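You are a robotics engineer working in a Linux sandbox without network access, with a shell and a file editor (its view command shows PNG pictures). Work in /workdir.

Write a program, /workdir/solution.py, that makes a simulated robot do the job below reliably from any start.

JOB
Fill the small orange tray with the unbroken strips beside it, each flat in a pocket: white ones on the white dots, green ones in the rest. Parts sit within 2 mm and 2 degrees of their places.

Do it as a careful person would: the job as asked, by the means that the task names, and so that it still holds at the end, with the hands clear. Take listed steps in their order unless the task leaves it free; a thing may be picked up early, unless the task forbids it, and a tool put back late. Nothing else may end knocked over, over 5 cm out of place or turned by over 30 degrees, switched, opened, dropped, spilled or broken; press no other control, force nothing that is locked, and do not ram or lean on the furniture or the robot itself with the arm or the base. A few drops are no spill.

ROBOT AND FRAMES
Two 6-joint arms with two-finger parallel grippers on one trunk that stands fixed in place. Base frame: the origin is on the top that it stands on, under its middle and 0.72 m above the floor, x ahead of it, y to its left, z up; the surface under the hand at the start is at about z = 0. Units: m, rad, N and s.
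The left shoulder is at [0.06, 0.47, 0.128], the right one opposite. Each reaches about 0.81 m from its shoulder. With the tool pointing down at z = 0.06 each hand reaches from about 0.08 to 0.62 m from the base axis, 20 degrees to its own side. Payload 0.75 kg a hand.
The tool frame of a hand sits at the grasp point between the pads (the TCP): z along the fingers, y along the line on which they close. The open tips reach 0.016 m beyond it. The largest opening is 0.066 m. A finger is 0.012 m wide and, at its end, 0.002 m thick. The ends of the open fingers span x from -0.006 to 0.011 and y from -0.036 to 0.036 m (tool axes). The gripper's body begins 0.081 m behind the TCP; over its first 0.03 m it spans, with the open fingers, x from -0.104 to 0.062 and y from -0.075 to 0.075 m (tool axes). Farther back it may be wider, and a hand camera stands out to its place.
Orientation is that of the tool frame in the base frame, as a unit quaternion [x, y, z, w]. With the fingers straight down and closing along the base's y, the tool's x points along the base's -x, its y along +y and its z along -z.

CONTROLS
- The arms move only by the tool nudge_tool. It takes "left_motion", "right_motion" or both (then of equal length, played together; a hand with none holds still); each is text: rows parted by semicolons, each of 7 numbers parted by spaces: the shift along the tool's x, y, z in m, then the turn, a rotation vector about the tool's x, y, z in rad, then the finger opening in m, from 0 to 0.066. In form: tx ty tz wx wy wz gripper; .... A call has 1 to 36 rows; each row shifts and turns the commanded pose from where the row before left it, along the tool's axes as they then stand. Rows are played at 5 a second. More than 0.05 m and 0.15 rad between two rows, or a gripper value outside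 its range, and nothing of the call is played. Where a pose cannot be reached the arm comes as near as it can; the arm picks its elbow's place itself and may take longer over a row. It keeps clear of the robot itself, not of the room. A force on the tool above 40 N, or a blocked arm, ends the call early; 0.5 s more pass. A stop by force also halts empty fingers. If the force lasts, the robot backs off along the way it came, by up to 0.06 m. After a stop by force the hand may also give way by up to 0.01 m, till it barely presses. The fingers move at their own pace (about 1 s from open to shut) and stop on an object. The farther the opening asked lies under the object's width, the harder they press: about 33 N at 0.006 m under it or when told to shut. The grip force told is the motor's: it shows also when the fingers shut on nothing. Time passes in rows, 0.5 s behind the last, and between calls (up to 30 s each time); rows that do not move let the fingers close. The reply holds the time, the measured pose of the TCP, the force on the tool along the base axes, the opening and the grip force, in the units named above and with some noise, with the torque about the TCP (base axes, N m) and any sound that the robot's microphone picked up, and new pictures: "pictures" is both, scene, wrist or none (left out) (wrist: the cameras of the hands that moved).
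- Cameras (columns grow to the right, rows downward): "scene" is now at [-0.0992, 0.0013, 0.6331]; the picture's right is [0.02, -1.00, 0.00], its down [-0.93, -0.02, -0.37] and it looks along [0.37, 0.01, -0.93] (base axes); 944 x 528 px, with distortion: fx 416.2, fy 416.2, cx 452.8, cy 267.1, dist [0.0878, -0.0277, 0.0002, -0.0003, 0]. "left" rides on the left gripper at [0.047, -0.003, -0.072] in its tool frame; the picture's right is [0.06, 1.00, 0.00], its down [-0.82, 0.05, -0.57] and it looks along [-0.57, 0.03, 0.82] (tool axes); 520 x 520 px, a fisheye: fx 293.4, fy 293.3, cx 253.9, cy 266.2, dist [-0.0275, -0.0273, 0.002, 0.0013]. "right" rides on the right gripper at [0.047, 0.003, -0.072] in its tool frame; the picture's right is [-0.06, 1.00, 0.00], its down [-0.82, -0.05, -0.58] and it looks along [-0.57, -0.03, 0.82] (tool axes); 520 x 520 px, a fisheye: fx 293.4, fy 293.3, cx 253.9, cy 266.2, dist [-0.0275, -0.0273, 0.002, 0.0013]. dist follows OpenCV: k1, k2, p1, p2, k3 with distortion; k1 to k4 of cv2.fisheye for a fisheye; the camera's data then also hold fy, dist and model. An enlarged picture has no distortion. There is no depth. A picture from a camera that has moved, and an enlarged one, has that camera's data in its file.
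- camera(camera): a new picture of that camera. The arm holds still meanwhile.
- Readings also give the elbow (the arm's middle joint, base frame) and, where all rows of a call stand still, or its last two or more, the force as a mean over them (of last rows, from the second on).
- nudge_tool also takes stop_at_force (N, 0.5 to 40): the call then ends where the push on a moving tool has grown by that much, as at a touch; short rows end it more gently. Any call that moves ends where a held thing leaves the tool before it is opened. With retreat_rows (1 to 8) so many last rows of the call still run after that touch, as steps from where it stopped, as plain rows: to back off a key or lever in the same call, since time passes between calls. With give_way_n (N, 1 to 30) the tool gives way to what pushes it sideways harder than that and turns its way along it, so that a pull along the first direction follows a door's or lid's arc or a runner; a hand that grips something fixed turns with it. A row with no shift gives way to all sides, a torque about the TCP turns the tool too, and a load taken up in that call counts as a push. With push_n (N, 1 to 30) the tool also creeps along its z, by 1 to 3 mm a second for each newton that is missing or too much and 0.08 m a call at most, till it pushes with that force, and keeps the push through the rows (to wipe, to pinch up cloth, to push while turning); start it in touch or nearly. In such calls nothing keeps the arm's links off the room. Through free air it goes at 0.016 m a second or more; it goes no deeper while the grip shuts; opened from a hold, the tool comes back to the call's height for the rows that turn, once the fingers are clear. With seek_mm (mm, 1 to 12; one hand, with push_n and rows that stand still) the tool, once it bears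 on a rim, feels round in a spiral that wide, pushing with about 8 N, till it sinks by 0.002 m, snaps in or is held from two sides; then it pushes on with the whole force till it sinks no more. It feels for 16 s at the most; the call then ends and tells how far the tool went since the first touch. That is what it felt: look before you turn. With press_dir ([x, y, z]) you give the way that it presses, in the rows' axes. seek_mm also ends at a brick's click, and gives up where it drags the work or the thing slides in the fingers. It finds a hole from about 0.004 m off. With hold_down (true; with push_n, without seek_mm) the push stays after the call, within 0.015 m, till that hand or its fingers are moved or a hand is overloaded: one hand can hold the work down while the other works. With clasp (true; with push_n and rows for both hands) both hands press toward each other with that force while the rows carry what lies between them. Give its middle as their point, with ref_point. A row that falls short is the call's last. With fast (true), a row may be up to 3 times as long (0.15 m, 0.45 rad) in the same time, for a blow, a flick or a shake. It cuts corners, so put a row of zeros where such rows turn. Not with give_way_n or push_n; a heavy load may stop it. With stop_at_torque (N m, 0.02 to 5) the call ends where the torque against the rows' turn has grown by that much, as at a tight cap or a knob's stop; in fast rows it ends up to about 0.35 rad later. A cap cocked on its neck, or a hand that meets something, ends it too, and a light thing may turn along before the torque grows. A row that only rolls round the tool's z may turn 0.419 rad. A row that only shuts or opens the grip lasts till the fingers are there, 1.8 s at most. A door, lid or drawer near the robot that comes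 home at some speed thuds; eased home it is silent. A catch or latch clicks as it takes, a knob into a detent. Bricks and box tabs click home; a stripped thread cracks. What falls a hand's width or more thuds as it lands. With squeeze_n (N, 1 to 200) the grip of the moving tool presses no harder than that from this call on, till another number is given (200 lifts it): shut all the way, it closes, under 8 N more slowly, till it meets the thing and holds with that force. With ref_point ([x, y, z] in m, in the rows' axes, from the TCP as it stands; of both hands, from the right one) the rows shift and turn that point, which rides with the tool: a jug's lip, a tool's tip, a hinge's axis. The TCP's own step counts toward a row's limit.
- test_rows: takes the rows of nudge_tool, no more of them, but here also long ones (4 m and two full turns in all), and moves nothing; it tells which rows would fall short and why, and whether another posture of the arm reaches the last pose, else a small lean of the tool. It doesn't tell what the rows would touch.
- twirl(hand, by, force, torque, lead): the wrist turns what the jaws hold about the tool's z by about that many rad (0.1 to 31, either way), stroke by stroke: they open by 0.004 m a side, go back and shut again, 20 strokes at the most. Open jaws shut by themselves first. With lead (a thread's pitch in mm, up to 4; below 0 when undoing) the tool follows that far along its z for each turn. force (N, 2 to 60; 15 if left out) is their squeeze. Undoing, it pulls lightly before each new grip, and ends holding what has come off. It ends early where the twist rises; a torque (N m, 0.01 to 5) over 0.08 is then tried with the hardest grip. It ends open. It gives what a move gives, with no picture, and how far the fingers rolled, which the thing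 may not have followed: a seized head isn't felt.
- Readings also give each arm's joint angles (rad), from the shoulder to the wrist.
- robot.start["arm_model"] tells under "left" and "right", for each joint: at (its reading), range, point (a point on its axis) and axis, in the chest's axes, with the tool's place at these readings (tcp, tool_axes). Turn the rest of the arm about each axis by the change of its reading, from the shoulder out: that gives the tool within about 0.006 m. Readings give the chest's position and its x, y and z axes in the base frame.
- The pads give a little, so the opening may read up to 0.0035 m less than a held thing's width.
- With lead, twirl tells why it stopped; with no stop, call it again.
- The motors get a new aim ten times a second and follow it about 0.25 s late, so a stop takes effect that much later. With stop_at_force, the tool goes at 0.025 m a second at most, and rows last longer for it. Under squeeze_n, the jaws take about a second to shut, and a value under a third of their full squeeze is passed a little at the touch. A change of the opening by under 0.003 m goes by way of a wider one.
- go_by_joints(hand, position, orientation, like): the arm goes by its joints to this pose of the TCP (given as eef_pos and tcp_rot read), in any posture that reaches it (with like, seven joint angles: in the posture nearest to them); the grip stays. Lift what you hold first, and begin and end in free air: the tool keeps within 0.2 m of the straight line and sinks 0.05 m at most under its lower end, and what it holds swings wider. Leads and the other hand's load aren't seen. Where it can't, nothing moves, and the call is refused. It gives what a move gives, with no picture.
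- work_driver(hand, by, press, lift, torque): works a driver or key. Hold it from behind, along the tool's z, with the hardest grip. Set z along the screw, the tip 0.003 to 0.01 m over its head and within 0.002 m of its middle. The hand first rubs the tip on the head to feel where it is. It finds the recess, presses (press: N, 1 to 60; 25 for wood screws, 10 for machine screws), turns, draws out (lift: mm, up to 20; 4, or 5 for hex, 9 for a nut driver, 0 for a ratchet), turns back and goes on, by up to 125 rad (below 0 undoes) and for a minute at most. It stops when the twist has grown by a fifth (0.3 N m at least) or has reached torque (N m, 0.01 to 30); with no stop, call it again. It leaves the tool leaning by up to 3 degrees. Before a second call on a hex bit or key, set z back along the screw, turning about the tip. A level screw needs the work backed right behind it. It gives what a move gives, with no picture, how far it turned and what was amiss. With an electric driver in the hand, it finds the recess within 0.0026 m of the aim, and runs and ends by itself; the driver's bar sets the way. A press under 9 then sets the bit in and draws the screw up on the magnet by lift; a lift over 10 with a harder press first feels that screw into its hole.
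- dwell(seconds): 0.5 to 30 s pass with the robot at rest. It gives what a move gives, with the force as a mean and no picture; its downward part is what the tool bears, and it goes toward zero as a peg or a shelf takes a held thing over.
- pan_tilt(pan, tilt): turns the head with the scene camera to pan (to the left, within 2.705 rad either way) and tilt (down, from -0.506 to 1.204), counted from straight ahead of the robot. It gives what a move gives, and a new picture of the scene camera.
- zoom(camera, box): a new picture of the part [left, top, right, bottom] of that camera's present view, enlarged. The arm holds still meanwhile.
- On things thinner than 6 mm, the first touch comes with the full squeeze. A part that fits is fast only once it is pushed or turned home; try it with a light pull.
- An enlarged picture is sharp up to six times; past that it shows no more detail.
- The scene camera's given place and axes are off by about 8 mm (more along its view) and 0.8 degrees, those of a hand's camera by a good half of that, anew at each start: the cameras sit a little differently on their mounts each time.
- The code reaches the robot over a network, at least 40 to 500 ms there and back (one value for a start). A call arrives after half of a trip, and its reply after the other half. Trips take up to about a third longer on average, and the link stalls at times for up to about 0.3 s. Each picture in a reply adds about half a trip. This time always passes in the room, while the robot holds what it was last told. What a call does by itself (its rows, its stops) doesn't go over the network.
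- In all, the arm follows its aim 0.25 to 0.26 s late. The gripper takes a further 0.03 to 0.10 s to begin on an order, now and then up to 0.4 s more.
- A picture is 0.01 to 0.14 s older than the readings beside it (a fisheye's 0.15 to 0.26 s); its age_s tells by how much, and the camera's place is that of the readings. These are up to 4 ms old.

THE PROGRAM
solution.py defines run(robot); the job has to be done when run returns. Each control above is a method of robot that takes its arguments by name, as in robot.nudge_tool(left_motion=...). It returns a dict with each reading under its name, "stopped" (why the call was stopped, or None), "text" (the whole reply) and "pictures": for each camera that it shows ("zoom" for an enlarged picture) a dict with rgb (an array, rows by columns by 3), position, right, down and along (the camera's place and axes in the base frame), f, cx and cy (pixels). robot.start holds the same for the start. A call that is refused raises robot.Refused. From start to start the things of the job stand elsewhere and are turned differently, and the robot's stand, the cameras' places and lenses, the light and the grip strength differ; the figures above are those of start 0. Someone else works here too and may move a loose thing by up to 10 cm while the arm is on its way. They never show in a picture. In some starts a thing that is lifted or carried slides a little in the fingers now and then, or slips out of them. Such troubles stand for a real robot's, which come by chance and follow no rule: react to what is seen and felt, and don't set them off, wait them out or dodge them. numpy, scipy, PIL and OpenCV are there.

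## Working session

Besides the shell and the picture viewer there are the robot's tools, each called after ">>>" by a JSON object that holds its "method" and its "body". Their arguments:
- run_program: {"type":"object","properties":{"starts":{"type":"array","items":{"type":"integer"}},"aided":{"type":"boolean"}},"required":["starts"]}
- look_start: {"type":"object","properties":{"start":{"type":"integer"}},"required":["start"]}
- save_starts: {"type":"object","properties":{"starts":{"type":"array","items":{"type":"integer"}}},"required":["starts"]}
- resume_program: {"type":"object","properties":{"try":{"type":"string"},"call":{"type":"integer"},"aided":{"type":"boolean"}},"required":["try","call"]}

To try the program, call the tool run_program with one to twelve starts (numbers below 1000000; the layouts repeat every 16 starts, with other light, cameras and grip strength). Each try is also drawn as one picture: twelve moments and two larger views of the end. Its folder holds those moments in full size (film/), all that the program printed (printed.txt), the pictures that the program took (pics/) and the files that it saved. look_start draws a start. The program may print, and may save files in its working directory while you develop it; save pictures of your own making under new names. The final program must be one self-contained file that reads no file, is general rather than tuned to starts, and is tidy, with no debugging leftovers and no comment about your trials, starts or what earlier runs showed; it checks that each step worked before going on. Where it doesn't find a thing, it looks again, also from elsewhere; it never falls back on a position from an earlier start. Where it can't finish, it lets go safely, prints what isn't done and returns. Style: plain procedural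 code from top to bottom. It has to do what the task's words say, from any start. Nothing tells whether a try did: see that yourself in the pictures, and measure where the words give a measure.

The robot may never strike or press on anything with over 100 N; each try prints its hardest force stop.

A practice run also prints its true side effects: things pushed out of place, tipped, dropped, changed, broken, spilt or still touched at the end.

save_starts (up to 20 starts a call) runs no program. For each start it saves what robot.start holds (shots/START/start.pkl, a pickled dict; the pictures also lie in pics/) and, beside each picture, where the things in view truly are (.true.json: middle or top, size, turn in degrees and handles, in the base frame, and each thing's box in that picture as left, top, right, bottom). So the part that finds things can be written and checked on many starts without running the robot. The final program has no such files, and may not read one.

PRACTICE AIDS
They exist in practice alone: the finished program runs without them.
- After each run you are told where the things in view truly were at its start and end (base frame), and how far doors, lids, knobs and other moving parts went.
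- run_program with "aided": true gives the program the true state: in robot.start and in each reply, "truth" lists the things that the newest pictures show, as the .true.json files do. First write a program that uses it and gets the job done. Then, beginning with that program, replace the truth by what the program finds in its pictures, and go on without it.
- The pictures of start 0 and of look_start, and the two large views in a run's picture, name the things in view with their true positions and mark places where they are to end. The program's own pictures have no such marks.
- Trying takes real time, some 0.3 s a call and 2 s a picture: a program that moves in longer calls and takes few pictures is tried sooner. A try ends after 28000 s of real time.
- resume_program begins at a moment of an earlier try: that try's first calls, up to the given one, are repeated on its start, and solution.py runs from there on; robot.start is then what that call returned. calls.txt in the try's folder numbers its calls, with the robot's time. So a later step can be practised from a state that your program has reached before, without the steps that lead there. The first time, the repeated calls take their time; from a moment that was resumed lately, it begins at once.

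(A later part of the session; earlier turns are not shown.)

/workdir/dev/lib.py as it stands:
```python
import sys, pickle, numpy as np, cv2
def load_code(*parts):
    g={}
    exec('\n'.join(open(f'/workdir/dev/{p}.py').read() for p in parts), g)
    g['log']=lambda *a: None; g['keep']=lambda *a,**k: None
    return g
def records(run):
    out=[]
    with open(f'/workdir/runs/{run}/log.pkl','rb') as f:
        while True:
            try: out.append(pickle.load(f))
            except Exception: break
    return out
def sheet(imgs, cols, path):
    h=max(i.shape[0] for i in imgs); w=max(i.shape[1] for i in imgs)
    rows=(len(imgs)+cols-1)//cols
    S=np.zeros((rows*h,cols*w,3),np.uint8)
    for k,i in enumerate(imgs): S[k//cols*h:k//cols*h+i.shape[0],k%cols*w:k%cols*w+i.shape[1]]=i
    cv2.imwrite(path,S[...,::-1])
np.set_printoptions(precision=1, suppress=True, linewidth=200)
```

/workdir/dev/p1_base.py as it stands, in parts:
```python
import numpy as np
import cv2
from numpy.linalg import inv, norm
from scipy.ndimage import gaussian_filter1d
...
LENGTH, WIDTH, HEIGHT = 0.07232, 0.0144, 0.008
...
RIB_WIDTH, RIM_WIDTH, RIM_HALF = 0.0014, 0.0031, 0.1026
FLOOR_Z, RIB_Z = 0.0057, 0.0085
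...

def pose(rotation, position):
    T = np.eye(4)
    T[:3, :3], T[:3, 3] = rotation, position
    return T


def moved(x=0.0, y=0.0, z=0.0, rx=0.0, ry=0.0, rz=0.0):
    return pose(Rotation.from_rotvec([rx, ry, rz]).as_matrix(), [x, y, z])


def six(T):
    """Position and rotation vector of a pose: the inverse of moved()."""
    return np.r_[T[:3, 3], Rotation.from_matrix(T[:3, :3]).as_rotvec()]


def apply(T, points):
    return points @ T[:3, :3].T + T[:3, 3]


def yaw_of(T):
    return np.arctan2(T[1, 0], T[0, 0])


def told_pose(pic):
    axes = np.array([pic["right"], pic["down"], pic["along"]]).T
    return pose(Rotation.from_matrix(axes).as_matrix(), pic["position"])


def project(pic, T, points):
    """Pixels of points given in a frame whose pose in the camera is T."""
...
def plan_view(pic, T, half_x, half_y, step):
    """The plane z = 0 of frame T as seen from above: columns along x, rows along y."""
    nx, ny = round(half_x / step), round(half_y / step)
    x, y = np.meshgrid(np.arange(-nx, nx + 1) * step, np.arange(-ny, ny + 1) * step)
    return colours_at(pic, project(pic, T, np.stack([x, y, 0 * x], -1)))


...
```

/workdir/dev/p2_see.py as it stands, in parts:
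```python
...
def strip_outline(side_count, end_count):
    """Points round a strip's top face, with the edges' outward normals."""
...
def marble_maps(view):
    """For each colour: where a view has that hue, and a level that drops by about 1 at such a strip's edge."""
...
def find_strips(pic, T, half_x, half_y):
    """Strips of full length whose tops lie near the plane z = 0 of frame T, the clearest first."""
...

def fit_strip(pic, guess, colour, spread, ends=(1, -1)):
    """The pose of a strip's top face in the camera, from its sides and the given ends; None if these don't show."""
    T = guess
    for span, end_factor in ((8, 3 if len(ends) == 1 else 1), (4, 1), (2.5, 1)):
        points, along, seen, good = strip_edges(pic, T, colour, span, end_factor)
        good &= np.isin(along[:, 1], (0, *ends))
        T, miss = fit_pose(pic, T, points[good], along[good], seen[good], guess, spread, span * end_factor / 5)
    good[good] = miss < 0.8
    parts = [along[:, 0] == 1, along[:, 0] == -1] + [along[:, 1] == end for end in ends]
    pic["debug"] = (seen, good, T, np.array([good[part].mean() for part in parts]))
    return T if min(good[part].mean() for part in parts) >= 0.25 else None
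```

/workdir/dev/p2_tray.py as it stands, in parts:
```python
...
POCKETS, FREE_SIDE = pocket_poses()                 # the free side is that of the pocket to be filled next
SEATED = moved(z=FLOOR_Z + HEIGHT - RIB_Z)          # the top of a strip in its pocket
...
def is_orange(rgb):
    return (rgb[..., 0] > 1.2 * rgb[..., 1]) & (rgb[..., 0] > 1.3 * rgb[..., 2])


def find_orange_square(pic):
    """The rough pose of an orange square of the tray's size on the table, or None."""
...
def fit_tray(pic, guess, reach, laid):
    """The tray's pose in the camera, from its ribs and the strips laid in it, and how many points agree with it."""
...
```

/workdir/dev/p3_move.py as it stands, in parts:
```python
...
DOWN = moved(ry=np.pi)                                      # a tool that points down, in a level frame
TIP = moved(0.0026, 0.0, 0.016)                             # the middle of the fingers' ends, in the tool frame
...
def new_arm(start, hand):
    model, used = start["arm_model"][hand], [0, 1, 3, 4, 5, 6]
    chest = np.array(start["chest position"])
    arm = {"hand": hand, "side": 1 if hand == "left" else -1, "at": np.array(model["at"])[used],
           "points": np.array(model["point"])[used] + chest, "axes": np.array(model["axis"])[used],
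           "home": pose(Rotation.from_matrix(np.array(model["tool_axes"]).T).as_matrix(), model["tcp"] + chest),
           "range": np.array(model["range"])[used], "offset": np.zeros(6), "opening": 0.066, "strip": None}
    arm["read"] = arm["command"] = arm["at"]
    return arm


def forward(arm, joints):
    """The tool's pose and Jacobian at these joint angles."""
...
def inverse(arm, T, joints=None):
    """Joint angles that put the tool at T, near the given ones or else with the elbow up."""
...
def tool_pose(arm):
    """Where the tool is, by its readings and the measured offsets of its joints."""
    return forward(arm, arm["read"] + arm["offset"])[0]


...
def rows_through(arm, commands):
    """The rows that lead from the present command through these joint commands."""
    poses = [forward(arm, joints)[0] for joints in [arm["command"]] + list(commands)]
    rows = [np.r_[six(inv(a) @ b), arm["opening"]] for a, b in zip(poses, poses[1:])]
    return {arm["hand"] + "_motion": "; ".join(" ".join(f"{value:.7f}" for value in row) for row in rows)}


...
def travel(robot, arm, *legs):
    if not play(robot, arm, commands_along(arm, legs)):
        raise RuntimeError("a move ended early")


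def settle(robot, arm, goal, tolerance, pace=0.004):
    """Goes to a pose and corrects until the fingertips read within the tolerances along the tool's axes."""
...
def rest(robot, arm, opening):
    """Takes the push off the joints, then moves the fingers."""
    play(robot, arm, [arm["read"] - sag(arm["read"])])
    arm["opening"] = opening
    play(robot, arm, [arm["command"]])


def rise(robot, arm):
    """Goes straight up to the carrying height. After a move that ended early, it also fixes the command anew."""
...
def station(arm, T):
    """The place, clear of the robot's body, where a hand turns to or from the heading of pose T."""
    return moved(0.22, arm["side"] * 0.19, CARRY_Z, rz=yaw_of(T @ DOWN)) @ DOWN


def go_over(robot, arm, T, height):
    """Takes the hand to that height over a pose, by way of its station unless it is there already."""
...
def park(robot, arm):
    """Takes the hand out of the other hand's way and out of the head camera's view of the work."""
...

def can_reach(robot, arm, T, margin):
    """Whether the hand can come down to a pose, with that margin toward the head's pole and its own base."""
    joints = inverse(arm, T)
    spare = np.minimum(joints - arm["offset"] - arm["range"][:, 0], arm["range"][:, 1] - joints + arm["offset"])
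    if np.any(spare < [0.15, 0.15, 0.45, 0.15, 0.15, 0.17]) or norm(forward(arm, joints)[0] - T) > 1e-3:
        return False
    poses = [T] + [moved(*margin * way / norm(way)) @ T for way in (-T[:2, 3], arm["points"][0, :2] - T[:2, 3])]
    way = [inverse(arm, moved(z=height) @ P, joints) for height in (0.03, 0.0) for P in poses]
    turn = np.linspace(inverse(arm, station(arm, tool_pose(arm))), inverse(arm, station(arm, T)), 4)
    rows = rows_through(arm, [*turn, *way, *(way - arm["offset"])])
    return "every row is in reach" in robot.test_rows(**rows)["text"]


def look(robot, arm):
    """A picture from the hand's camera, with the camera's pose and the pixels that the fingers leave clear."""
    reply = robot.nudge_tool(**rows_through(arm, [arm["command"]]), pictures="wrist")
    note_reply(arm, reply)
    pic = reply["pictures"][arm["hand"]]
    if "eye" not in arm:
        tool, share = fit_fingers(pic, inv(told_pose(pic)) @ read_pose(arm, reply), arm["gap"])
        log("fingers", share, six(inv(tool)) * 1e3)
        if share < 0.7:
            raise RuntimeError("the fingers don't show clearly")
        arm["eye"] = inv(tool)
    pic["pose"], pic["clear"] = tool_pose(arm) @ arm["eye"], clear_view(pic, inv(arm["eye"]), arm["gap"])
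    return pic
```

```bash
cd /workdir/dev && cat > p4_job.py <<'E'


# ---------------------------------------------------------------- taking stock with the head camera

SQUARE = np.array([[1.0, 1, 0], [1, -1, 0], [-1, -1, 0], [-1, 1, 0]])
BESIDE = np.array([0.32, 0.47])                             # how far from the tray strips are sought, along x and y


def level(T, z):
    return moved(T[0, 3], T[1, 3], z, rz=yaw_of(T))


def zoom_on(robot, wide, points):
    pixels = np.clip(project(wide, inv(told_pose(wide)), points), 0, wide["rgb"].shape[1::-1])
    box = [int(value) for value in np.r_[pixels.min(0), pixels.max(0)]]
    return robot.zoom(camera="scene", box=box)["pictures"]["zoom"]


def locate_tray(robot, job):
    """Finds the tray. Gives the wide and the enlarged picture, and the correction of the camera's pose that levels it."""
    for pan, tilt in ((0.0, 1.2), (0.4, 1.1), (-0.4, 1.1), (0.0, 0.9)):
        wide = robot.pan_tilt(pan=pan, tilt=tilt)["pictures"]["scene"]
        rough = find_orange_square(wide)
        if rough is None:
            continue
        pic = zoom_on(robot, wide, apply(rough, 0.13 * SQUARE))
        guesses = [inv(told_pose(pic)) @ rough @ moved(rz=turn) for turn in np.arange(4) * np.pi / 2]
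        T, count = max((fit_tray(pic, guess, 0.02, job["laid"]) for guess in guesses), key=lambda fit: fit[1])
        log("tray", count)
        keep("tray", pic=pic, T=T, laid=job["laid"])
        if count > 300:
            camera = level(told_pose(pic) @ T, 0.0) @ inv(T)
            camera[:2, 3] = pic["position"][:2]
            job["tray"], pic["pose"] = camera @ T, camera
            return wide, pic, camera @ inv(told_pose(pic))
    raise RuntimeError("the tray doesn't show")


def read_dots(pic, tray):
    """The colour that each pocket asks for."""
    colours = []
    for pocket in POCKETS:
        view = plan_view(pic, inv(pic["pose"]) @ tray @ pocket @ moved(z=FLOOR_Z - RIB_Z), 0.002, 0.002, 0.001)
        colours.append("white" if view[..., 2].mean() > 0.8 * view[..., 0].mean() else "green")
    return colours


def check_laid(job, pic):
    """Strikes off the laid strips that have left their pockets."""
    tray = inv(pic["pose"]) @ job["tray"]
    for index, strip in list(job["laid"].items()):
        place = tray @ POCKETS[index] @ SEATED
        T = fit_strip(pic, place, strip["colour"], [0.005, 0.005, 1e-5, 1e-4, 1e-4, 0.05], first_span=3)
        log("  check", index, None if T is None else six(inv(place) @ T)[[0, 1, 5]] * 1e3)
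        bare = is_orange(plan_view(pic, place, 0.033, 0.004, 0.001)).mean() > 0.1
        if bare or (T is not None and norm((inv(place) @ T)[:2, 3]) > 0.0017):
            del job["laid"][index]


def add_loose_strips(job, pic, area, half_x, half_y):
    """Lists the loose strips that a picture shows in an area, unless they are known already."""
    eye = pic["pose"][:3, 3]
    for strip in find_strips(pic, inv(pic["pose"]) @ area, half_x, half_y):
        T = strip["pose"] = area @ strip["pose"]
        strip["on_tray"] = np.abs((inv(job["tray"]) @ T)[:2, 3]).max() < RIM_HALF
        if strip["on_tray"]:
            T[:3, 3] += (eye - T[:3, 3]) * (RIB_Z + HEIGHT - T[2, 3]) / (eye[2] - T[2, 3])
        known = [s["pose"] for s in job["loose"]] + [job["tray"] @ s["pose"] for s in job["laid"].values()]
        seen_before = any(abs(D[0, 3]) < 0.03 and abs(D[1, 3]) < 0.009 and abs(D[1, 0]) < 0.15 for D in (inv(K) @ T for K in known))
        if not seen_before and np.all(np.abs(T[:2, 3] - job["area"][:2, 3]) < BESIDE):
            job["loose"].append(strip)


def survey(robot, job):
    """Finds the tray, the loose strips and how high things stand round them."""
    wide, pic, fix = locate_tray(robot, job)
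    if "colours" not in job:
        job["colours"], job["area"] = read_dots(pic, job["tray"]), moved(*job["tray"][:2, 3], HEIGHT)
    check_laid(job, pic)
    pic = zoom_on(robot, wide, apply(job["area"], SQUARE * [*BESIDE, 0]))
    pic["pose"] = fix @ told_pose(pic)
    job["loose"] = []
    add_loose_strips(job, pic, job["area"], *BESIDE)
    view = plan_view(pic, inv(pic["pose"]) @ job["area"], *BESIDE, 0.001)
    maps, dark = marble_maps(view)
    job["heights"] = np.where(maps["white"][0] | maps["green"][0] | dark, FLOOR_Z + HEIGHT, RIB_Z * is_orange(view))
    log("survey", six(job["tray"])[[0, 1, 5]] * 1e3, len(job["laid"]), "laid", "".join(c[0] for c in job["colours"]), [(s["colour"][0], *np.round(s["pose"][:2, 3] * 1e3).tolist(), round(float(s["score"]), 2)) for s in job["loose"]])
    keep("survey", pic=pic, area=job["area"], tray=job["tray"], loose=job["loose"], laid=job["laid"])


def search_with_hands(robot, job):
    """Looks for more strips from above, with each hand's camera in several directions."""
    for arm in job["arms"]:
        take_turn(robot, job, arm)
        for heading in (-2.2, -0.8, 0.6):
            go_over(robot, arm, station(arm, moved(rz=arm["side"] * heading) @ DOWN), 0.09)
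            pic = look(robot, arm)
            add_loose_strips(job, pic, level(pic["pose"], HEIGHT), 0.2, 0.2)


def is_clear(job, T, half_x, half_y):
    """Whether hardly anything stands up into a rectangle in the plane z = 0 of frame T."""
    points = apply(T, np.array([[x, y, 0] for x in np.arange(-half_x, half_x, 0.002) for y in np.arange(-half_y, half_y, 0.002)]))
    column, row = np.clip((points[:, :2] - job["area"][:2, 3] + BESIDE) * 1000, 0, 2000 * BESIDE).astype(int).T
    return np.count_nonzero(job["heights"][row, column] > points[:, 2]) < 4


# ---------------------------------------------------------------- picking up and putting down

GRIP_ALONG, GRIP_DEPTH = 0.029, 0.0043                      # the fingertips' place from a strip's middle and top
OPEN, SHUT = 0.026, 0.006


def grip_at(along=GRIP_ALONG, pitch=0.0, roll=0.0):
    """The tool's pose in the frame of a strip's top face. The strip's long end lies under the hand's camera."""
    return moved(along, 0.0, 0.004 * abs(roll) - GRIP_DEPTH, roll, pitch) @ DOWN @ inv(TIP)


def take_turn(robot, job, arm):
    """Parks the other hand. The first time, it measures this arm's joint offsets against the tray."""
    for other in job["arms"]:
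        if other is not arm:
            park(robot, other)
    if not arm["calibrated"]:
        heading = moved(rz=-arm["side"] * np.pi / 4) @ DOWN
        arm["opening"] = 0.066
        go_over(robot, arm, station(arm, moved(rz=0.4 * np.sin(job["troubles"])) @ heading), 0.075)
        look(robot, arm)
        for z in (0.11, 0.06):
            travel(robot, arm, (moved(*job["tray"][:2, 3] + [0.02, arm["side"] * 0.02], z) @ heading, 0.03))
            pic = look(robot, arm)
            seen = sight_tray(job, pic, job["tray"], 0.04)
            arm["offset"] = inverse(arm, job["tray"] @ inv(seen) @ tool_pose(arm)) - arm["read"]
            log("offset", arm["offset"] * 1e3)
        arm["calibrated"] = True


def sight_tray(job, pic, guess, reach):
    """The tray's pose as a hand's camera sees it."""
    T, count = fit_tray(pic, inv(pic["pose"]) @ guess, reach, job["laid"])
    log("   tray", count, pic.get("debug2"), six(inv(guess) @ pic["pose"] @ T) * 1e3)
    keep("wtray", pic=pic, guess=inv(pic["pose"]) @ guess, T=T, reach=reach, laid=job["laid"])
    if count < 110:
        raise RuntimeError("the tray isn't where it was")
    return pic["pose"] @ T


def sight_strip(pic, guess, colour):
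    """A strip's pose as a hand's camera sees it. If its far end is hidden, its height and slope stay as guessed."""
    guess = inv(pic["pose"]) @ guess
    for spread, ends in (([0.005, 0.005, 0.005, 0.005, 0.1, 0.05], (1, -1)), ([0.005, 0.005, 5e-5, 0.001, 0.001, 0.05], (1,))):
        T = fit_strip(pic, guess, colour, spread, ends)
        log("   strip", len(ends), pic["debug"][3] * 100, None if T is None else six(inv(guess) @ T) * 1e3)
        keep("wstrip", pic=pic, guess=guess, T=T, colour=colour, ends=ends, spread=spread)
        if T is not None:
            return pic["pose"] @ T
    raise RuntimeError("the strip isn't where it was")


def holds_strip(arm):
    return arm["opening"] == SHUT and arm["gap"] > SHUT + 0.0007


def pick(robot, job, arm, strip, grip):
    """Finds a strip again from above, grips it and lifts it."""
    take_turn(robot, job, arm)
    S, colour = strip["pose"], strip["colour"]
    arm["opening"] = OPEN
    go_over(robot, arm, S @ grip, 0.028)
    pic = look(robot, arm)
    S = level(S, S[2, 3])
    near = [s["pose"] for s in find_strips(pic, inv(pic["pose"]) @ S, 0.13, 0.13) if s["colour"] == colour]
    log("  near", [six(D)[[0, 1, 5]] * 1e3 for D in near if norm(D[:2, 3]) < 0.03])
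    keep("coarse", pic=pic, S=S, colour=colour)
    near = [D for D in near if norm(D[:2, 3]) < (0.009 if strip["on_tray"] else 0.018) and abs(D[1, 0]) < 0.25]
    if not near:
        raise RuntimeError("the strip isn't where it was")
    D = min(near, key=lambda D: norm(D[:2, 3]))
    S = sight_strip(pic, S @ D @ moved(rz=np.pi * (D[0, 0] < 0)), colour)
    travel(robot, arm, (moved(z=0.009) @ S @ grip, 0.008))
    for _ in range(3):
        settle(robot, arm, S @ grip, [0.0012, 0.002, 0.0012])
        S = sight_strip(look(robot, arm), S, colour)
        miss = (inv(S @ grip @ TIP) @ tool_pose(arm) @ TIP)[:3, 3]
        log("  grip miss", miss * 1e3)
        if np.all(np.abs(miss) < [0.0018, 0.003, 0.0018]):
            break
    else:
        raise RuntimeError("the fingers don't get round the strip")
    rest(robot, arm, SHUT)
    log("  gap", arm["gap"])
    if not holds_strip(arm):
        raise RuntimeError("the fingers shut on nothing")
    x, _, z, _, pitch, _ = six(inv(S) @ tool_pose(arm) @ TIP @ DOWN)
    arm["strip"] = {"colour": colour, "grip": moved(x, 0.0, z, ry=pitch) @ DOWN @ inv(TIP)}
    travel(robot, arm, (moved(z=0.012) @ tool_pose(arm), 0.004))


def let_go(robot, arm):
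    rest(robot, arm, OPEN)
    arm["strip"] = None
    travel(robot, arm, (moved(z=0.02) @ tool_pose(arm) @ moved(x=-0.003), 0.005))


def free_spot(robot, job, arm, grip, taker):
    """A clear place on the table where an arm can put a strip with this grip, and the taker can pick it up by its end."""
    middle = station(taker, DOWN)[:2, 3]
    places = sorted(np.mgrid[0.08:0.42:0.015, -0.33:0.34:0.015].reshape(2, -1).T, key=lambda xy: norm(xy - middle))
    for x, y in places:
        for yaw in np.arange(8) * np.pi / 4:
            spot = moved(x, y, HEIGHT, rz=yaw)
            if (is_clear(job, spot @ moved(z=-HEIGHT / 2), 0.05, 0.026) and in_range(taker, spot @ grip_at())
                    and can_reach(robot, arm, spot @ grip)):
                return spot
    raise RuntimeError("there is no clear place for the strip")


def put_down(robot, job, arm, taker):
    """Puts the held strip on the table, where the taker can pick it up."""
    rise(robot, arm)
    grip = arm["strip"]["grip"]
    goal = free_spot(robot, job, arm, grip, taker) @ grip
    log("put down", six(goal @ inv(grip)) * 1e3)
    go_over(robot, arm, goal, 0.015)
    travel(robot, arm, (goal, 0.003))
    let_go(robot, arm)


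# ---------------------------------------------------------------- laying a strip

def seat(tray, index):
    return tray @ POCKETS[index] @ SEATED


def low_corner(index):
    """The bottom corner that goes in first: at the held end, on the side of the strips laid before."""
    return moved(LENGTH / 2, -FREE_SIDE[index] * WIDTH / 2, -HEIGHT)


def tipped(index, inward, up, pitch=0.13, roll=0.15, swing=-0.02):
    """A strip's pose from its seat: the low corner moved toward its two walls and up, and the strip tipped about it."""
    side, corner = FREE_SIDE[index], low_corner(index)
    return corner @ moved(inward, -side * inward, up, rz=side * swing) @ moved(ry=pitch) @ moved(rx=side * roll) @ inv(corner)


def sight_pocket(robot, job, arm, index, tray, reach):
    """Measures the held strip and the tray in one picture. Gives the tray and the low corner's way toward its walls and up."""
    pic, strip = look(robot, arm), arm["strip"]
    if not holds_strip(arm):
        raise RuntimeError("the strip slipped out")
    S = sight_strip(pic, tool_pose(arm) @ inv(strip["grip"]), strip["colour"])
    strip["grip"] = inv(S) @ tool_pose(arm)
    outline = project(pic, inv(pic["pose"]) @ S, strip_outline(12, 3)[0] * [1.09, 1.15, 1])
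    cv2.fillConvexPoly(pic["clear"], cv2.convexHull(np.round(outline).astype(np.int32)), 0)
    tray = sight_tray(job, pic, tray, reach)
    corner = (inv(seat(tray, index) @ low_corner(index)) @ S @ low_corner(index))[:3, 3] * [1, -FREE_SIDE[index], 1]
    log("  corner", corner * 1e3, "tilt", six(inv(seat(tray, index)) @ S)[3:] * 1e3 * [FREE_SIDE[index], 1, FREE_SIDE[index]], "grip", six(strip["grip"] @ TIP @ DOWN) * 1e3)
    return tray, corner


def lay(robot, job, arm, index):
    """Slides the held strip's low corner into the pocket's corner, lowers the rest of it and checks that it lies flat."""
    strip = arm["strip"]
    go_over(robot, arm, seat(job["tray"], index) @ tipped(index, -0.003, 0.0) @ strip["grip"], 0.02)
    tray, corner = sight_pocket(robot, job, arm, index, job["tray"], 0.015)
    if abs((strip["grip"] @ TIP)[0, 3] - GRIP_ALONG) > 0.0035:
        raise RuntimeError("the strip slid in the fingers")

    def goal(*shape):
        return seat(tray, index) @ tipped(index, *shape) @ strip["grip"]

    for _ in range(4):
        if corner[2] > 0.0018 or corner[:2].max() > 0.0013:
            settle(robot, arm, goal(-0.003, 0.0055), [0.001, 0.001, 0.0012])
            travel(robot, arm, (goal(-0.003, -0.0005), 0.002), (goal(0.0022, -0.001), 0.0015))
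        else:
            travel(robot, arm, (goal(0.003, -0.001), 0.0015))
        tray, corner = sight_pocket(robot, job, arm, index, tray, 0.006)
        if corner[2] < 0.0018 and -0.00035 < corner[:2].min() and corner[:2].max() < 0.0013:
            break
    else:
        raise RuntimeError("the strip's corner doesn't find the pocket")
    shapes = [(0.09, 0.15, -0.02), (0.05, 0.15, -0.02), (0.02, 0.15, -0.02), (0.0, 0.15, -0.02), (-0.01, 0.15, -0.01),
              (-0.01, 0.15, 0.0), (-0.01, 0.15, 0.015), (-0.01, 0.1, 0.015), (-0.01, 0.05, 0.01), (-0.005, 0.0, 0.0)]
    travel(robot, arm, *[(goal(0.0016, -0.0015, *shape), 0.002) for shape in shapes])
    log("  before release", sight_pocket(robot, job, arm, index, tray, 0.006)[1] * 1e3)
    let_go(robot, arm)
    pic = look(robot, arm)
    tray = sight_tray(job, pic, tray, 0.006)
    job["tray"] = level(tray, 0.0)
    off = inv(seat(tray, index)) @ sight_strip(pic, seat(tray, index), strip["colour"])
    log("  laid", index, strip["colour"], six(off) * 1e3)
    if np.any(np.abs(six(off)) > [0.0012, 0.0011, 0.0008, 0.05, 0.025, 0.025]):
        raise RuntimeError("the strip doesn't lie flat in its pocket")
    job["laid"][index] = {"colour": strip["colour"], "pose": POCKETS[index] @ SEATED @ level(off, 0.0)}


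# ---------------------------------------------------------------- the job

def distance(arm, T):
    return norm(T[:2, 3] - arm["points"][0, :2])


def nearer_arm(job, T):
    return min(job["arms"], key=lambda arm: distance(arm, T))


def able_arms(job, index):
    """The arms that reach a pocket with ease, or else the nearer one."""
    T = seat(job["tray"], index) @ grip_at()
    return [arm for arm in job["arms"] if distance(arm, T) < 0.535] or [nearer_arm(job, T)]


def choose_arm(job, index):
    """Of the arms that reach a pocket, the one with the most strips of its colour to spare."""
    colour = job["colours"][index]
    waiting = [able_arms(job, i) for i, c in enumerate(job["colours"]) if c == colour and i not in job["laid"]]

    def spare(arm):
        own = sum(s["colour"] == colour and nearer_arm(job, s["pose"]) is arm for s in job["loose"])
        return own - sum(len(arms) == 1 and arms[0] is arm for arms in waiting)

    return max(able_arms(job, index), key=lambda arm: (min(spare(arm), 1), not arm["parked"]))


def choose_pick(robot, job, layer, colour):
    """The next strip, with an arm and a grip that reach it. Strips astray on the tray come first, awkward ones last."""
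    options = []
    for number, strip in enumerate(job["loose"]):
        for arm, turn, along in product(job["arms"], (0.0, np.pi), (GRIP_ALONG, -0.024)):
            S = strip["pose"] @ moved(rz=turn)
            if (strip["colour"] != colour and not strip["on_tray"]) or not in_range(arm, S @ grip_at(along)):
                continue
            tight = sum(not is_clear(job, S @ moved(along, y, -GRIP_DEPTH), 0.006, 0.003) for y in (-0.014, 0.016))
            failed = sum(np.allclose(S @ grip_at(along), T, atol=0.12) and norm((S @ grip_at(along) - T)[:3, 3]) < 0.01
                         for T in job["tried"])
            cost = (4 * tight + 3 * failed - 12 * strip["on_tray"] + 2 * (arm is not layer) + (along != GRIP_ALONG)
                    + norm(S[:2, 3] - station(arm, S)[:2, 3]) + 0.02 * abs(inverse(arm, S @ DOWN)[5]))
            for pitch, roll in product((0.0, -0.15, 0.15, -0.3, 0.3), (0.0, -0.25, 0.25)):
                plain = arm is layer and strip["colour"] == colour and (along, pitch, roll) == (GRIP_ALONG, 0.0, 0.0)
                options.append((cost + 4 * abs(pitch) + 8 * abs(roll), number, arm, S, grip_at(along, pitch, roll), plain))
    for cost, number, arm, S, grip, plain in sorted(options, key=lambda option: option[0]):
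        if can_reach(robot, arm, S @ grip):
            log("pick", arm["hand"], job["loose"][number]["colour"], six(S)[[0, 1, 2, 5]] * 1e3, "cost", round(cost, 2), plain, six(grip @ TIP @ DOWN) * 1e3)
            job["tried"].append(S @ grip_at((grip @ TIP)[0, 3]))
            return arm, dict(job["loose"].pop(number), pose=S), grip, plain
    raise RuntimeError(f"no {colour} strip is within reach")


def fill(robot, job, index):
    """Brings a strip to a pocket, or else to a place from which it can be brought there."""
    colour = job["colours"][index]
    if not any(strip["colour"] == colour for strip in job["loose"]):
        search_with_hands(robot, job)
    layer = choose_arm(job, index)
    arm, strip, grip, plain = choose_pick(robot, job, layer, colour)
    pick(robot, job, arm, strip, grip)
    if plain:
        lay(robot, job, arm, index)
    else:
        put_down(robot, job, arm, layer)
    rise(robot, arm)


def clear_hands(robot, job):
    """Puts down what a hand still holds and parks both."""
    for arm in job["arms"]:
        if holds_strip(arm):
            go_over(robot, arm, moved(0.08, arm["side"] * 0.15) @ station(arm, tool_pose(arm)), 0.0)
            survey(robot, job)
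            put_down(robot, job, arm, arm)
        park(robot, arm)


def run(robot):
    robot = Spy(robot)
    job = {"arms": [new_arm(robot.start, hand) for hand in ("left", "right")], "laid": {}, "tried": [], "troubles": 0}
    attempts = [0] * len(POCKETS)
    up_to_date = False
    while job["troubles"] < MOST_TROUBLES:
        try:
            if not up_to_date:
                clear_hands(robot, job)
                survey(robot, job)
            waiting = [i for i, count in enumerate(attempts) if i not in job["laid"] and count < 8]
            if not waiting:
                break
            index = waiting[0]
            attempts[index] += 1
            log("=== pocket", index, attempts[index])
            fill(robot, job, index)
            up_to_date = index in job["laid"] and len(waiting) > 1
        except (RuntimeError, robot.Refused) as trouble:
            log("TROUBLE", trouble)
            print("Looking again:", trouble)
            job["troubles"] += 1
            up_to_date = False
    empty = len(POCKETS) - len(job["laid"])
    print(f"Not done: {empty} pockets are still empty." if empty else "All pockets are filled.")
E
python - <<'E'
import re
s=open('/workdir/dev/p3_move.py').read()
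old=s[s.index("def can_reach"):s.index("def look(")]
new='''def in_range(arm, T):
    """Whether a pose leaves each joint well inside its range."""
    joints = inverse(arm, T)
    spare = np.minimum(joints - arm["offset"] - arm["range"][:, 0], arm["range"][:, 1] - joints + arm["offset"])
    return np.all(spare > [0.15, 0.15, 0.45, 0.15, 0.15, 0.17]) and norm(forward(arm, joints)[0] - T) < 1e-3


def can_reach(robot, arm, T):
    """Whether the hand can come down to a pose, with a margin toward the head's pole and its own base."""
    if not in_range(arm, T):
        return False
    poses = [T] + [moved(*0.012 * way / norm(way)) @ T for way in (-T[:2, 3], arm["points"][0, :2] - T[:2, 3])]
    way = [inverse(arm, moved(z=height) @ P) for height in (0.03, 0.0) for P in poses]
    turn = np.linspace(inverse(arm, station(arm, tool_pose(arm))), inverse(arm, station(arm, T)), 4)
    rows = rows_through(arm, [*turn, *way, *(way - arm["offset"])])
    return "every row is in reach" in robot.test_rows(**rows)["text"]


'''
s=s.replace(old,new).replace('''"opening": 0.066, "strip": None}''','''"opening": 0.066, "strip": None, "calibrated": False}''')
open('/workdir/dev/p3_move.py','w').write(s)
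s=open('/workdir/dev/p1_base.py').read()
s=s.replace("import numpy as np\nimport cv2\n","from itertools import product\n\nimport cv2\nimport numpy as np\n")
open('/workdir/dev/p1_base.py','w').write(s)
s=open('/workdir/dev/p2_see.py').read()
s=s.replace("def fit_strip(pic, guess, colour, spread, ends=(1, -1)):","def fit_strip(pic, guess, colour, spread, ends=(1, -1), first_span=8):").replace("((8, 3 if len(ends) == 1 else 1), (4, 1), (2.5, 1))","((first_span, 3 if len(ends) == 1 else 1), (first_span / 2, 1), (2.5, 1))")
open('/workdir/dev/p2_see.py','w').write(s)
E
cat > p0_dev.py <<'E'


import pickle as _pk, time as _tm
MOST_TROUBLES = 6
_OUT = open('out.txt', 'w', buffering=1)
_LOG = open('log.pkl', 'wb')
np.set_printoptions(precision=1, suppress=True, linewidth=200)
_N = [0, 0.0]
def log(*a): print(f'[{_N[0]} {_N[1]:.0f}s]', *a, file=_OUT)
def keep(tag, **kw):
    if 'pic' in kw:
        p = kw['pic'] = {k: v for k, v in kw['pic'].items() if k != 'rgb'}
        if 'clear' in p: p['clear'] = cv2.imencode('.png', p['clear'])[1]
    _pk.dump((tag, _N[0], kw), _LOG); _LOG.flush()
class Spy:
    def __init__(s, r): s.r = r; s.start = r.start; s.Refused = r.Refused; s.k = 0
    def __getattr__(s, name):
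        def call(**kw):
            reply = getattr(s.r, name)(**kw)
            _N[0] += 1; _N[1] = reply.get('time_s', _N[1]); s.last = reply
            for cam, p in reply.get('pictures', {}).items(): p['serial'] = s.k; s.k += 1
            odd = [l[:150] for l in reply['text'].split('\n') if not l.startswith(('left_', 'right_', 'time_s', 'chest', 'head', 'taken', 'every row')) and 'joints allow' not in l and 'of its own' not in l]
            if (odd or reply['stopped']) and name != 'test_rows': log('  REPLY', name, reply['stopped'], odd)
            return reply
        return call
E
cat > build.sh <<'E'
#!/bin/bash
# dev build by default; "final" strips the logging
cd /workdir/dev
if [ "$1" = final ]; then
  cat p1_base.py p2_see.py p2_tray.py p3_move.py p4_job.py | grep -v -E '^\s*(log|keep)\(|pic\["debug|Spy\(' > ../solution.py
else
  cat p1_base.py p2_see.py p2_tray.py p3_move.py p4_job.py p0_dev.py > ../solution.py
fi
cd /tmp && python -c "import sys; sys.path.insert(0,'/workdir'); sys.dont_write_bytecode=True; import solution" && python -m pyflakes /workdir/solution.py 2>/dev/null; wc -l /workdir/solution.py
E
chmod +x build.sh; ./build.sh
cat >> lib.py <<'E'
import glob, os
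def recs(run):
    """records with their pictures loaded from pics/"""
    files=sorted((f for f in glob.glob(f'/workdir/runs/{run}/pics/*.png') if not os.path.basename(f).startswith('000_')), key=lambda f:int(os.path.basename(f).split('_')[0]))
    R=records(run)
    for t,n,d in R:
        p=d.get('pic')
        if p is not None:
            p['file']=files[p['serial']] if p['serial']<len(files) else None
            if p['file']: p['rgb']=cv2.imread(p['file'])[...,::-1].copy()
            if 'clear' in p: p['clear']=cv2.imdecode(p['clear'],0)
    return R
E
cat > t_sq.py <<'E'
from lib import *
import json,time
g=load_code('p1_base','p2_see','p2_tray'); globals().update(g)
sc=[]
g['log']=lambda *a: sc.append(a[1])
for n in range(0,36,3):
    p=pickle.load(open(f'../shots/{n}/start.pkl','rb'))['pictures']['scene']
    t=time.time(); T=find_orange_square(p); print(n, sc[-1], None if T is None else six(T)*1e3, round(time.time()-t,2))
E
python t_sq.py
```

```text
998 /workdir/solution.py
0 0.9638289213180542 [148.    0.    0.    0.    0.   17.5] 0.26
3 0.8895012140274048 [168.    8.    0.    0.    0.  -17.5] 0.22
6 0.8597560524940491 [156.   12.    0.    0.    0.   17.5] 0.23
9 0.926758885383606 [168.   -4.    0.    0.    0.   17.5] 0.23
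12 0.9653846025466919 [152.   -4.    0.    0.    0.   17.5] 0.26
15 0.9775484204292297 [164.    8.    0.    0.    0.   17.5] 0.25
18 0.9450515508651733 [168.   -4.    0.    0.    0.  -17.5] 0.24
21 0.9336538314819336 [168.    0.    0.    0.    0.   17.5] 0.29
24 0.8292682766914368 [152.   12.    0.    0.    0.   17.5] 0.27
27 0.9431441426277161 [164.   20.    0.    0.    0.   17.5] 0.27
30 0.9724202156066895 [160.   -4.    0.    0.    0.   17.5] 0.25
33 0.7743902206420898 [168.    8.    0.    0.    0.  -17.5] 0.28
```

>>> {"method": "run_program", "body": {"starts": [5,8,12], "aided": true}}

```text
start 5: the program ran to its end; ended at 409 s after 222 calls; force stops 0; side effects: none; picture: runs/014_start5/film.png
truly, at the start (base frame, m): marble strip middle [0.138, 0.184, 0.004], turned -108.0 degrees; marble strip middle [0.301, 0.178, 0.004], turned -70.0 degrees; marble strip middle [0.334, -0.077, 0.004], turned -18.0 degrees; marble strip middle [0.243, -0.173, 0.004], turned 7.0 degrees; marble strip middle [0.219, -0.296, 0.004], turned -13.0 degrees; marble strip middle [0.235, -0.222, 0.004], turned 2.0 degrees; marble strip middle [0.031, -0.141, 0.004], turned 14.0 degrees; marble strip middle [0.077, 0.17, 0.004], turned -91.0 degrees; marble strip middle [0.193, 0.206, 0.004], turned -115.0 degrees; marble strip middle [0.013, 0.116, 0.004], turned -83.0 degrees; marble strip middle [0.124, 0.304, 0.004], turned -73.0 degrees; marble strip middle [0.128, -0.25, 0.004], turned 4.0 degrees; marble strip middle [0.093, -0.304, 0.004], turned -27.0 degrees; marble strip middle [0.006, -0.187, 0.004], turned -2.0 degrees; marble strip middle [0.308, 0.29, 0.004], turned -86.0 degrees; small pattern tray middle [0.165, 0.005, 0.004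], turned -89.0 degrees
truly, at the end (base frame, m): marble strip middle [0.239, 0.179, 0.004], turned -134.0 degrees; marble strip middle [0.301, 0.178, 0.004], turned -70.0 degrees; marble strip middle [0.334, -0.077, 0.004], turned -18.0 degrees; marble strip middle [0.243, -0.173, 0.004], turned 7.0 degrees; marble strip middle [0.219, -0.296, 0.004], turned -13.0 degrees; marble strip middle [0.235, -0.222, 0.004], turned 2.0 degrees; marble strip middle [0.031, -0.141, 0.004], turned 14.0 degrees; marble strip middle [0.13, 0.013, 0.011], turned 45.0 degrees; marble strip middle [0.193, 0.206, 0.004], turned -115.0 degrees; marble strip middle [0.013, 0.116, 0.004], turned -83.0 degrees; marble strip middle [0.124, 0.304, 0.004], turned -73.0 degrees; marble strip middle [0.128, -0.25, 0.004], turned 4.0 degrees; marble strip middle [0.093, -0.304, 0.004], turned -27.0 degrees; marble strip middle [0.006, -0.187, 0.004], turned -2.0 degrees; marble strip middle [0.308, 0.29, 0.004], turned -86.0 degrees; small pattern tray middle [0.169, 0.014, 0.004], turned -90.0 degrees
Looking again: the strip doesn't lie flat in its pocket
Looking again: the strip doesn't lie flat in its pocket
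Looking again: the strip isn't where it was
Looking again: the strip doesn't lie flat in its pocket
Looking again: the strip doesn't lie flat in its pocket
Looking again: the strip doesn't lie flat in its pocket
Not done: 15 pockets are still empty.

start 8: the program ran to its end; ended at 448 s after 235 calls; force stops 0; side effects: hb tray is still touched; hb strip is still touched; picture: runs/014_start8/film.png
truly, at the start (base frame, m): marble strip middle [0.122, 0.177, 0.004], turned -89.0 degrees; marble strip middle [0.227, 0.166, 0.004], turned -85.0 degrees; marble strip middle [0.263, -0.132, 0.004], turned 14.0 degrees; marble strip middle [0.247, -0.183, 0.004], turned -7.0 degrees; marble strip middle [0.135, -0.294, 0.004], turned -7.0 degrees; marble strip middle [0.238, -0.234, 0.004], turned -4.0 degrees; marble strip middle [0.007, -0.119, 0.004], turned -33.0 degrees; marble strip middle [0.165, 0.198, 0.004], turned -85.0 degrees; marble strip middle [-0.023, 0.3, 0.004], turned -90.0 degrees; marble strip middle [0.086, 0.278, 0.004], turned -80.0 degrees; marble strip middle [0.127, 0.269, 0.004], turned -90.0 degrees; marble strip middle [0.111, -0.194, 0.004], turned 5.0 degrees; marble strip middle [0.093, -0.247, 0.004], turned 10.0 degrees; marble strip middle [0.023, -0.184, 0.004], turned -16.0 degrees; marble strip middle [0.082, 0.188, 0.004], turned -104.0 degrees; laid stone strip middle [0.435, 0.232, 0.008], turned 48.0 degrees
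truly, at the end (base frame, m): marble strip middle [0.129, 0.015, 0.017], turned 47.0 degrees; marble strip middle [0.227, 0.166, 0.004], turned -85.0 degrees; marble strip middle [0.263, -0.132, 0.004], turned 14.0 degrees; marble strip middle [0.247, -0.183, 0.004], turned -7.0 degrees; marble strip middle [0.135, -0.294, 0.004], turned -7.0 degrees; marble strip middle [0.238, -0.234, 0.004], turned -4.0 degrees; marble strip middle [0.007, -0.119, 0.004], turned -33.0 degrees; marble strip middle [0.197, 0.194, 0.004], turned 90.0 degrees; marble strip middle [-0.023, 0.3, 0.004], turned -90.0 degrees; marble strip middle [0.086, 0.278, 0.004], turned -80.0 degrees; marble strip middle [0.127, 0.269, 0.004], turned -90.0 degrees; marble strip middle [0.111, -0.194, 0.004], turned 5.0 degrees; marble strip middle [0.093, -0.247, 0.004], turned 10.0 degrees; marble strip middle [0.023, -0.184, 0.004], turned -16.0 degrees; marble strip middle [0.082, 0.188, 0.004], turned -104.0 degrees; small pattern tray middle [0.167, 0.017, 0.004], turned -90.0 degrees
Looking again: the strip doesn't lie flat in its pocket
Looking again: the strip doesn't lie flat in its pocket
Looking again: the strip doesn't lie flat in its pocket
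Looking again: the strip's corner doesn't find the pocket
Looking again: the strip doesn't lie flat in its pocket
Looking again: the strip's corner doesn't find the pocket
Not done: 15 pockets are still empty.

start 12: the program ran to its end; ended at 597 s after 350 calls; force stops 0; side effects: none; picture: runs/014_start12/film.png
truly, at the start (base frame, m): marble strip middle [0.109, 0.205, 0.004], turned -88.0 degrees; marble strip middle [0.253, 0.189, 0.004], turned -112.0 degrees; marble strip middle [0.353, -0.051, 0.004], turned 6.0 degrees; marble strip middle [0.216, -0.158, 0.004], turned 11.0 degrees; marble strip middle [0.127, -0.253, 0.004], turned 6.0 degrees; marble strip middle [0.213, -0.301, 0.004], turned -6.0 degrees; marble strip middle [0.036, -0.141, 0.004], turned -2.0 degrees; marble strip middle [0.142, 0.173, 0.004], turned -90.0 degrees; marble strip middle [0.092, 0.347, 0.004], turned -84.0 degrees; marble strip middle [0.062, 0.187, 0.004], turned -87.0 degrees; marble strip middle [0.18, 0.184, 0.004], turned -85.0 degrees; marble strip middle [0.193, -0.21, 0.004], turned 0.0 degrees; marble strip middle [0.01, -0.254, 0.004], turned 3.0 degrees; marble strip middle [0.093, -0.184, 0.004], turned -5.0 degrees; marble strip middle [0.199, 0.274, 0.004], turned -108.0 degrees; laid stone strip middle [0.435, 0.232, 0.008], turned 48.0 degrees
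truly, at the end (base frame, m): marble strip middle [0.109, 0.205, 0.004], turned -88.0 degrees; marble strip middle [0.253, 0.189, 0.004], turned -112.0 degrees; marble strip middle [0.353, -0.051, 0.004], turned 6.0 degrees; marble strip middle [0.144, 0.023, 0.01], turned 48.0 degrees; marble strip middle [0.127, -0.253, 0.004], turned 6.0 degrees; marble strip middle [0.216, -0.173, 0.004], turned 0.0 degrees; marble strip middle [0.036, -0.141, 0.004], turned -2.0 degrees; marble strip middle [0.167, 0.025, 0.01], turned 48.0 degrees; marble strip middle [0.092, 0.347, 0.004], turned -84.0 degrees; marble strip middle [0.062, 0.187, 0.004], turned -87.0 degrees; marble strip middle [0.12, 0.022, 0.01], turned 48.0 degrees; marble strip middle [0.191, 0.025, 0.01], turned 48.0 degrees; marble strip middle [0.01, -0.254, 0.004], turned 3.0 degrees; marble strip middle [0.093, -0.184, 0.004], turned -5.0 degrees; marble strip middle [0.214, 0.027, 0.01], turned 48.0 degrees; small pattern tray middle [0.159, 0.024, 0.004], turned -87.0 degrees
Looking again: the strip doesn't lie flat in its pocket
Looking again: the strip's corner doesn't find the pocket
Looking again: the strip's corner doesn't find the pocket
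Looking again: the strip doesn't lie flat in its pocket
Looking again: the strip doesn't lie flat in its pocket
Looking again: the strip doesn't lie flat in its pocket
Not done: 11 pockets are still empty.
```

```bash
cd /workdir; cut -c1-220 runs/014_start5/out.txt | head -90
```

```text
[3 5s] square 0.7682926654815674
[4 5s] tray 637
[5 5s] survey [175.5   2.1  15.3] 0 laid gwgwggwgwggwgwg [('w', 313.0, 176.0, 1.0), ('w', 255.0, -176.0, 1.0), ('w', 205.0, 206.0, 1.0), ('w', 139.0, -254.0, 1.0), ('w', 41.0, -144.0, 1.0), ('w', 15.0, -190.0, 1.0), ('g'
[5 5s] === pocket 0 1
[6 5s] pick left green [  149.5   182.1     8.  -1885. ] cost 0.08 True [29.   0.  -4.3  0.  -0.   0. ]
[8 13s] fingers 0.9666666666666667 [  44.7   -0.9  -69.6 -500.  -458.4 1449.2]
[10 16s]    tray 535 (537, 535, 537, 535) [  2.1   2.7  -6.7  19.4 -88.2 -95.2]
[10 16s] offset [-53.1   1.2 -14.9  91.9  20.   24.1]
[12 18s]    tray 486 (486, 486, 486, 486) [ 0.2 -0.2 -0.   2.6 -1.5  2. ]
[12 18s] offset [-54.1  -1.  -10.9  94.2  16.2  20.3]
[14 24s]   near [array([ 6., -4.,  0.])]
[14 24s]    strip 2 [ 90.9 100.  100.  100. ] [-1.5  0.   0.6 -0.5 10.3 -4.6]
[16 28s]    settle [ 0.3 -0.1  0.6]
[17 29s]    strip 2 [ 93.2 100.   83.3 100. ] [ -0.3   0.5  -0.6   0.5 -13.2   2.1]
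[17 29s]   grip miss [ 0.1 -0.7  0.6]
[19 31s]   gap 0.0136
[23 43s]    strip 2 [ 77.3  81.8 100.  100. ] [ 0.   0.1  0.  -0.2  8.8  0.9]
[23 43s]    tray 368 (373, 368, 373, 368) [ 0.5  0.7 -0.2  9.2 -2.7  4. ]
[23 43s]   corner [-1.9 -0.4 18.4] tilt [148.7 141.8 -28.9] grip [29.8 -0.1 -4.7  0.2  0.7 -0.9]
[24 45s]    settle [ 0.1 -1.2 -0.2]
[25 46s]    settle [-0.6  0.7 -0. ]
[27 50s]    strip 2 [ 81.8  81.8 100.  100. ] [ 0.2 -0.   0.1 -0.1 10.6 -0.1]
[27 50s]    tray 314 (316, 314, 316, 314) [-0.   0.9  0.1  0.1  1.3 -2.4]
[27 50s]   corner [ 0.2 -1.1  0.2] tilt [157.2 139.9 -30. ] grip [29.6 -0.1 -4.5  0.4 -9.9 -0.8]
[29 52s]    strip 2 [ 77.3  81.8 100.  100. ] [ 0.1 -0.   0.2  0.   7.3 -2. ]
[29 52s]    tray 308 (309, 308, 309, 308) [ 0.1  1.2 -0.   0.5 -1.5 -1.9]
[29 52s]   corner [0.4 0.2 0.6] tilt [156.9 141.7 -29.5] grip [ 29.5   0.   -4.4   0.4 -17.2   1.1]
[31 56s]    strip 2 [ 77.3  79.5 100.  100. ] [-0.1 -0.   0.6 -0.1 13.7  3.4]
[31 56s]    tray 255 (258, 255, 258, 255) [-0.7  0.7 -0.  -1.5  8.2 -4.2]
[31 56s]   corner [0.5 0.6 0.9] tilt [11.3  3.  -7.8] grip [ 29.7  -0.1  -4.6   0.4 -30.8  -2.3]
[31 56s]   before release [0.5 0.6 0.9]
[35 61s]    tray 348 (352, 348, 352, 348) [-0.9  1.  -0.1 -0.7  7.3 -5.2]
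[35 61s]    strip 2 [100. 100. 100. 100.] [ 1.2  0.3  0.9  0.4 67.2  4.4]
[35 61s]   laid 0 green [ 1.2  0.3  0.9  0.4 67.2  4.4]
[35 61s] TROUBLE the strip doesn't lie flat in its pocket
[37 68s] square 0.7637194991111755
[38 68s] tray 594
[39 68s] survey [175.2   4.9   8.6] 0 laid gwgwggwgwggwgwg [('w', 313.0, 176.0, 1.0), ('w', 255.0, -176.0, 1.0), ('w', 205.0, 206.0, 1.0), ('w', 139.0, -254.0, 1.0), ('w', 41.0, -144.0, 1.0), ('w', 15.0, -190.0, 1.0), ('
[39 68s] === pocket 0 2
[40 68s] pick left green [  134.3     6.     16.5 -2303.8] cost -11.78 True [29.   0.  -4.3  0.  -0.   0. ]
[43 81s]   near [array([   2. ,    2. , 3089.2])]
[43 81s]    strip 2 [ 84.1  97.7 100.  100. ] [-0.   0.4 -2.3  0.4 20.  12.1]
[45 85s]    settle [-0.6  1.5 -1.7]
[46 86s]    settle [-0.5  1.3  0.3]
[47 87s]    strip 2 [ 95.5 100.  100.  100. ] [ -0.5   0.3  -0.7   0.3 -11.3  -2.1]
[47 87s]   grip miss [-0.9  1.  -0.1]
[49 89s]   gap 0.0136
[54 103s]    strip 2 [ 84.1  84.1 100.  100. ] [ 0.2  0.1  0.3  0.6 -1.4 -1.3]
[54 103s]    tray 370 (373, 370, 373, 370) [ 1.5 -0.3 -0.   7.9 -3.   9.1]
[54 103s]   corner [-3.7 -1.9 20.8] tilt [151.5 137.  -17.9] grip [30.4 -0.1 -3.8 -0.6 11.1  1.3]
[55 105s]    settle [ 0.2 -0.9  0.6]
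[57 108s]    strip 2 [ 81.8  84.1 100.  100. ] [ 0.3 -0.   0.3  0.9 17.7 -0.9]
[57 108s]    tray 316 (316, 316, 316, 316) [-0.4  0.1  0.1  2.   1.4 -1.3]
[57 108s]   corner [0.4 0.1 0.5] tilt [155.3 151.9 -26.1] grip [30.2 -0.  -3.6 -1.5 -6.6  2.1]
[59 112s]    strip 2 [ 75.   84.1 100.  100. ] [ 0.2  0.1  1.4  0.3 47.8  2.2]
[59 112s]    tray 262 (266, 262, 266, 262) [-0.5  0.9 -0.1 -1.8  7.3 -3.1]
[59 112s]   corner [ 0.5 -0.3  0.1] tilt [ 2.3 41.1 -2.8] grip [ 30.2  -0.1  -3.6  -1.9 -54.4  -0.1]
[59 112s]   before release [ 0.5 -0.3  0.1]
[63 117s]    tray 350 (351, 350, 351, 350) [-0.6  0.9 -0.2 -0.6  6.4 -2.8]
[63 117s]    strip 2 [100. 100. 100. 100.] [ 0.2 -0.1  0.4  0.  42.3  0.1]
[63 117s]   laid 0 green [ 0.2 -0.1  0.4  0.  42.3  0.1]
[63 117s] TROUBLE the strip doesn't lie flat in its pocket
[65 124s] square 0.7743902206420898
[66 124s] tray 592
[67 124s] survey [175.8   4.7  12.6] 0 laid gwgwggwgwggwgwg [('w', 313.0, 176.0, 1.0), ('w', 255.0, -176.0, 1.0), ('w', 205.0, 206.0, 1.0), ('w', 139.0, -254.0, 1.0), ('w', 41.0, -144.0, 1.0), ('w', 15.0, -190.0, 1.0), (
[67 124s] === pocket 0 3
[68 124s] pick left green [134.3   4.1  16.5 837.8] cost -11.75 True [29.   0.  -4.3  0.  -0.   0. ]
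[70 134s]   near []
[70 134s] TROUBLE the strip isn't where it was
[72 141s] square 0.7728658318519592
[73 141s] tray 592
[74 141s] survey [175.7   4.8  12.6] 0 laid gwgwggwgwggwgwg [('w', 313.0, 176.0, 1.0), ('w', 255.0, -176.0, 1.0), ('w', 205.0, 206.0, 1.0), ('w', 139.0, -254.0, 1.0), ('w', 41.0, -144.0, 1.0), ('w', 15.0, -190.0, 1.0), (
[74 141s] === pocket 0 4
[75 141s] pick left green [134.3   4.1  16.5 785.4] cost -10.75 False [-24.    0.   -4.3   0.   -0.    0. ]
[77 152s]   near [array([0., 0., 0.])]
[77 152s]    strip 2 [100.   88.6 100.  100. ] [ 1.4 -1.9 -2.  -0.9  9.7 10.8]
[79 155s]    settle [ 0.4 -1.1 -0.7]
[80 156s]    strip 2 [ 90.9  93.2 100.   83.3] [ 0.3 -0.1 -0.4  1.  -7.7 -0.6]
[80 156s]   grip miss [ 0.7 -0.9 -1.3]
[82 158s]   gap 0.0136
[85 161s] put down [245.  180.    8.   -0.   -0.  785.4]
[93 178s] square 0.7774389982223511
[94 178s] tray 637
[95 178s] survey [175.8   4.1  14.4] 0 laid gwgwggwgwggwgwg [('w', 313.0, 176.0, 1.0), ('w', 255.0, -176.0, 1.0), ('w', 205.0, 206.0, 1.0), ('w', 139.0, -254.0, 1.0), ('w', 41.0, -144.0, 1.0), ('w', 15.0, -190.0, 1.0), (
[95 178s] === pocket 0 5
[96 178s] pick left green [   87.5   168.1     8.  -1570.8] cost 0.14 True [29.   0.  -4.3  0.  -0.   0. ]
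[98 190s]   near [array([   4. ,   -4. , 3089.2])]
[98 190s]    strip 2 [ 93.2  97.7 100.  100. ] [-0.2  0.4  0.6 -0.2 26.7 25.9]
[100 193s]    settle [-1.4  0.1  1.1]
[101 194s]    settle [-0.8  0.1 -0.7]
```

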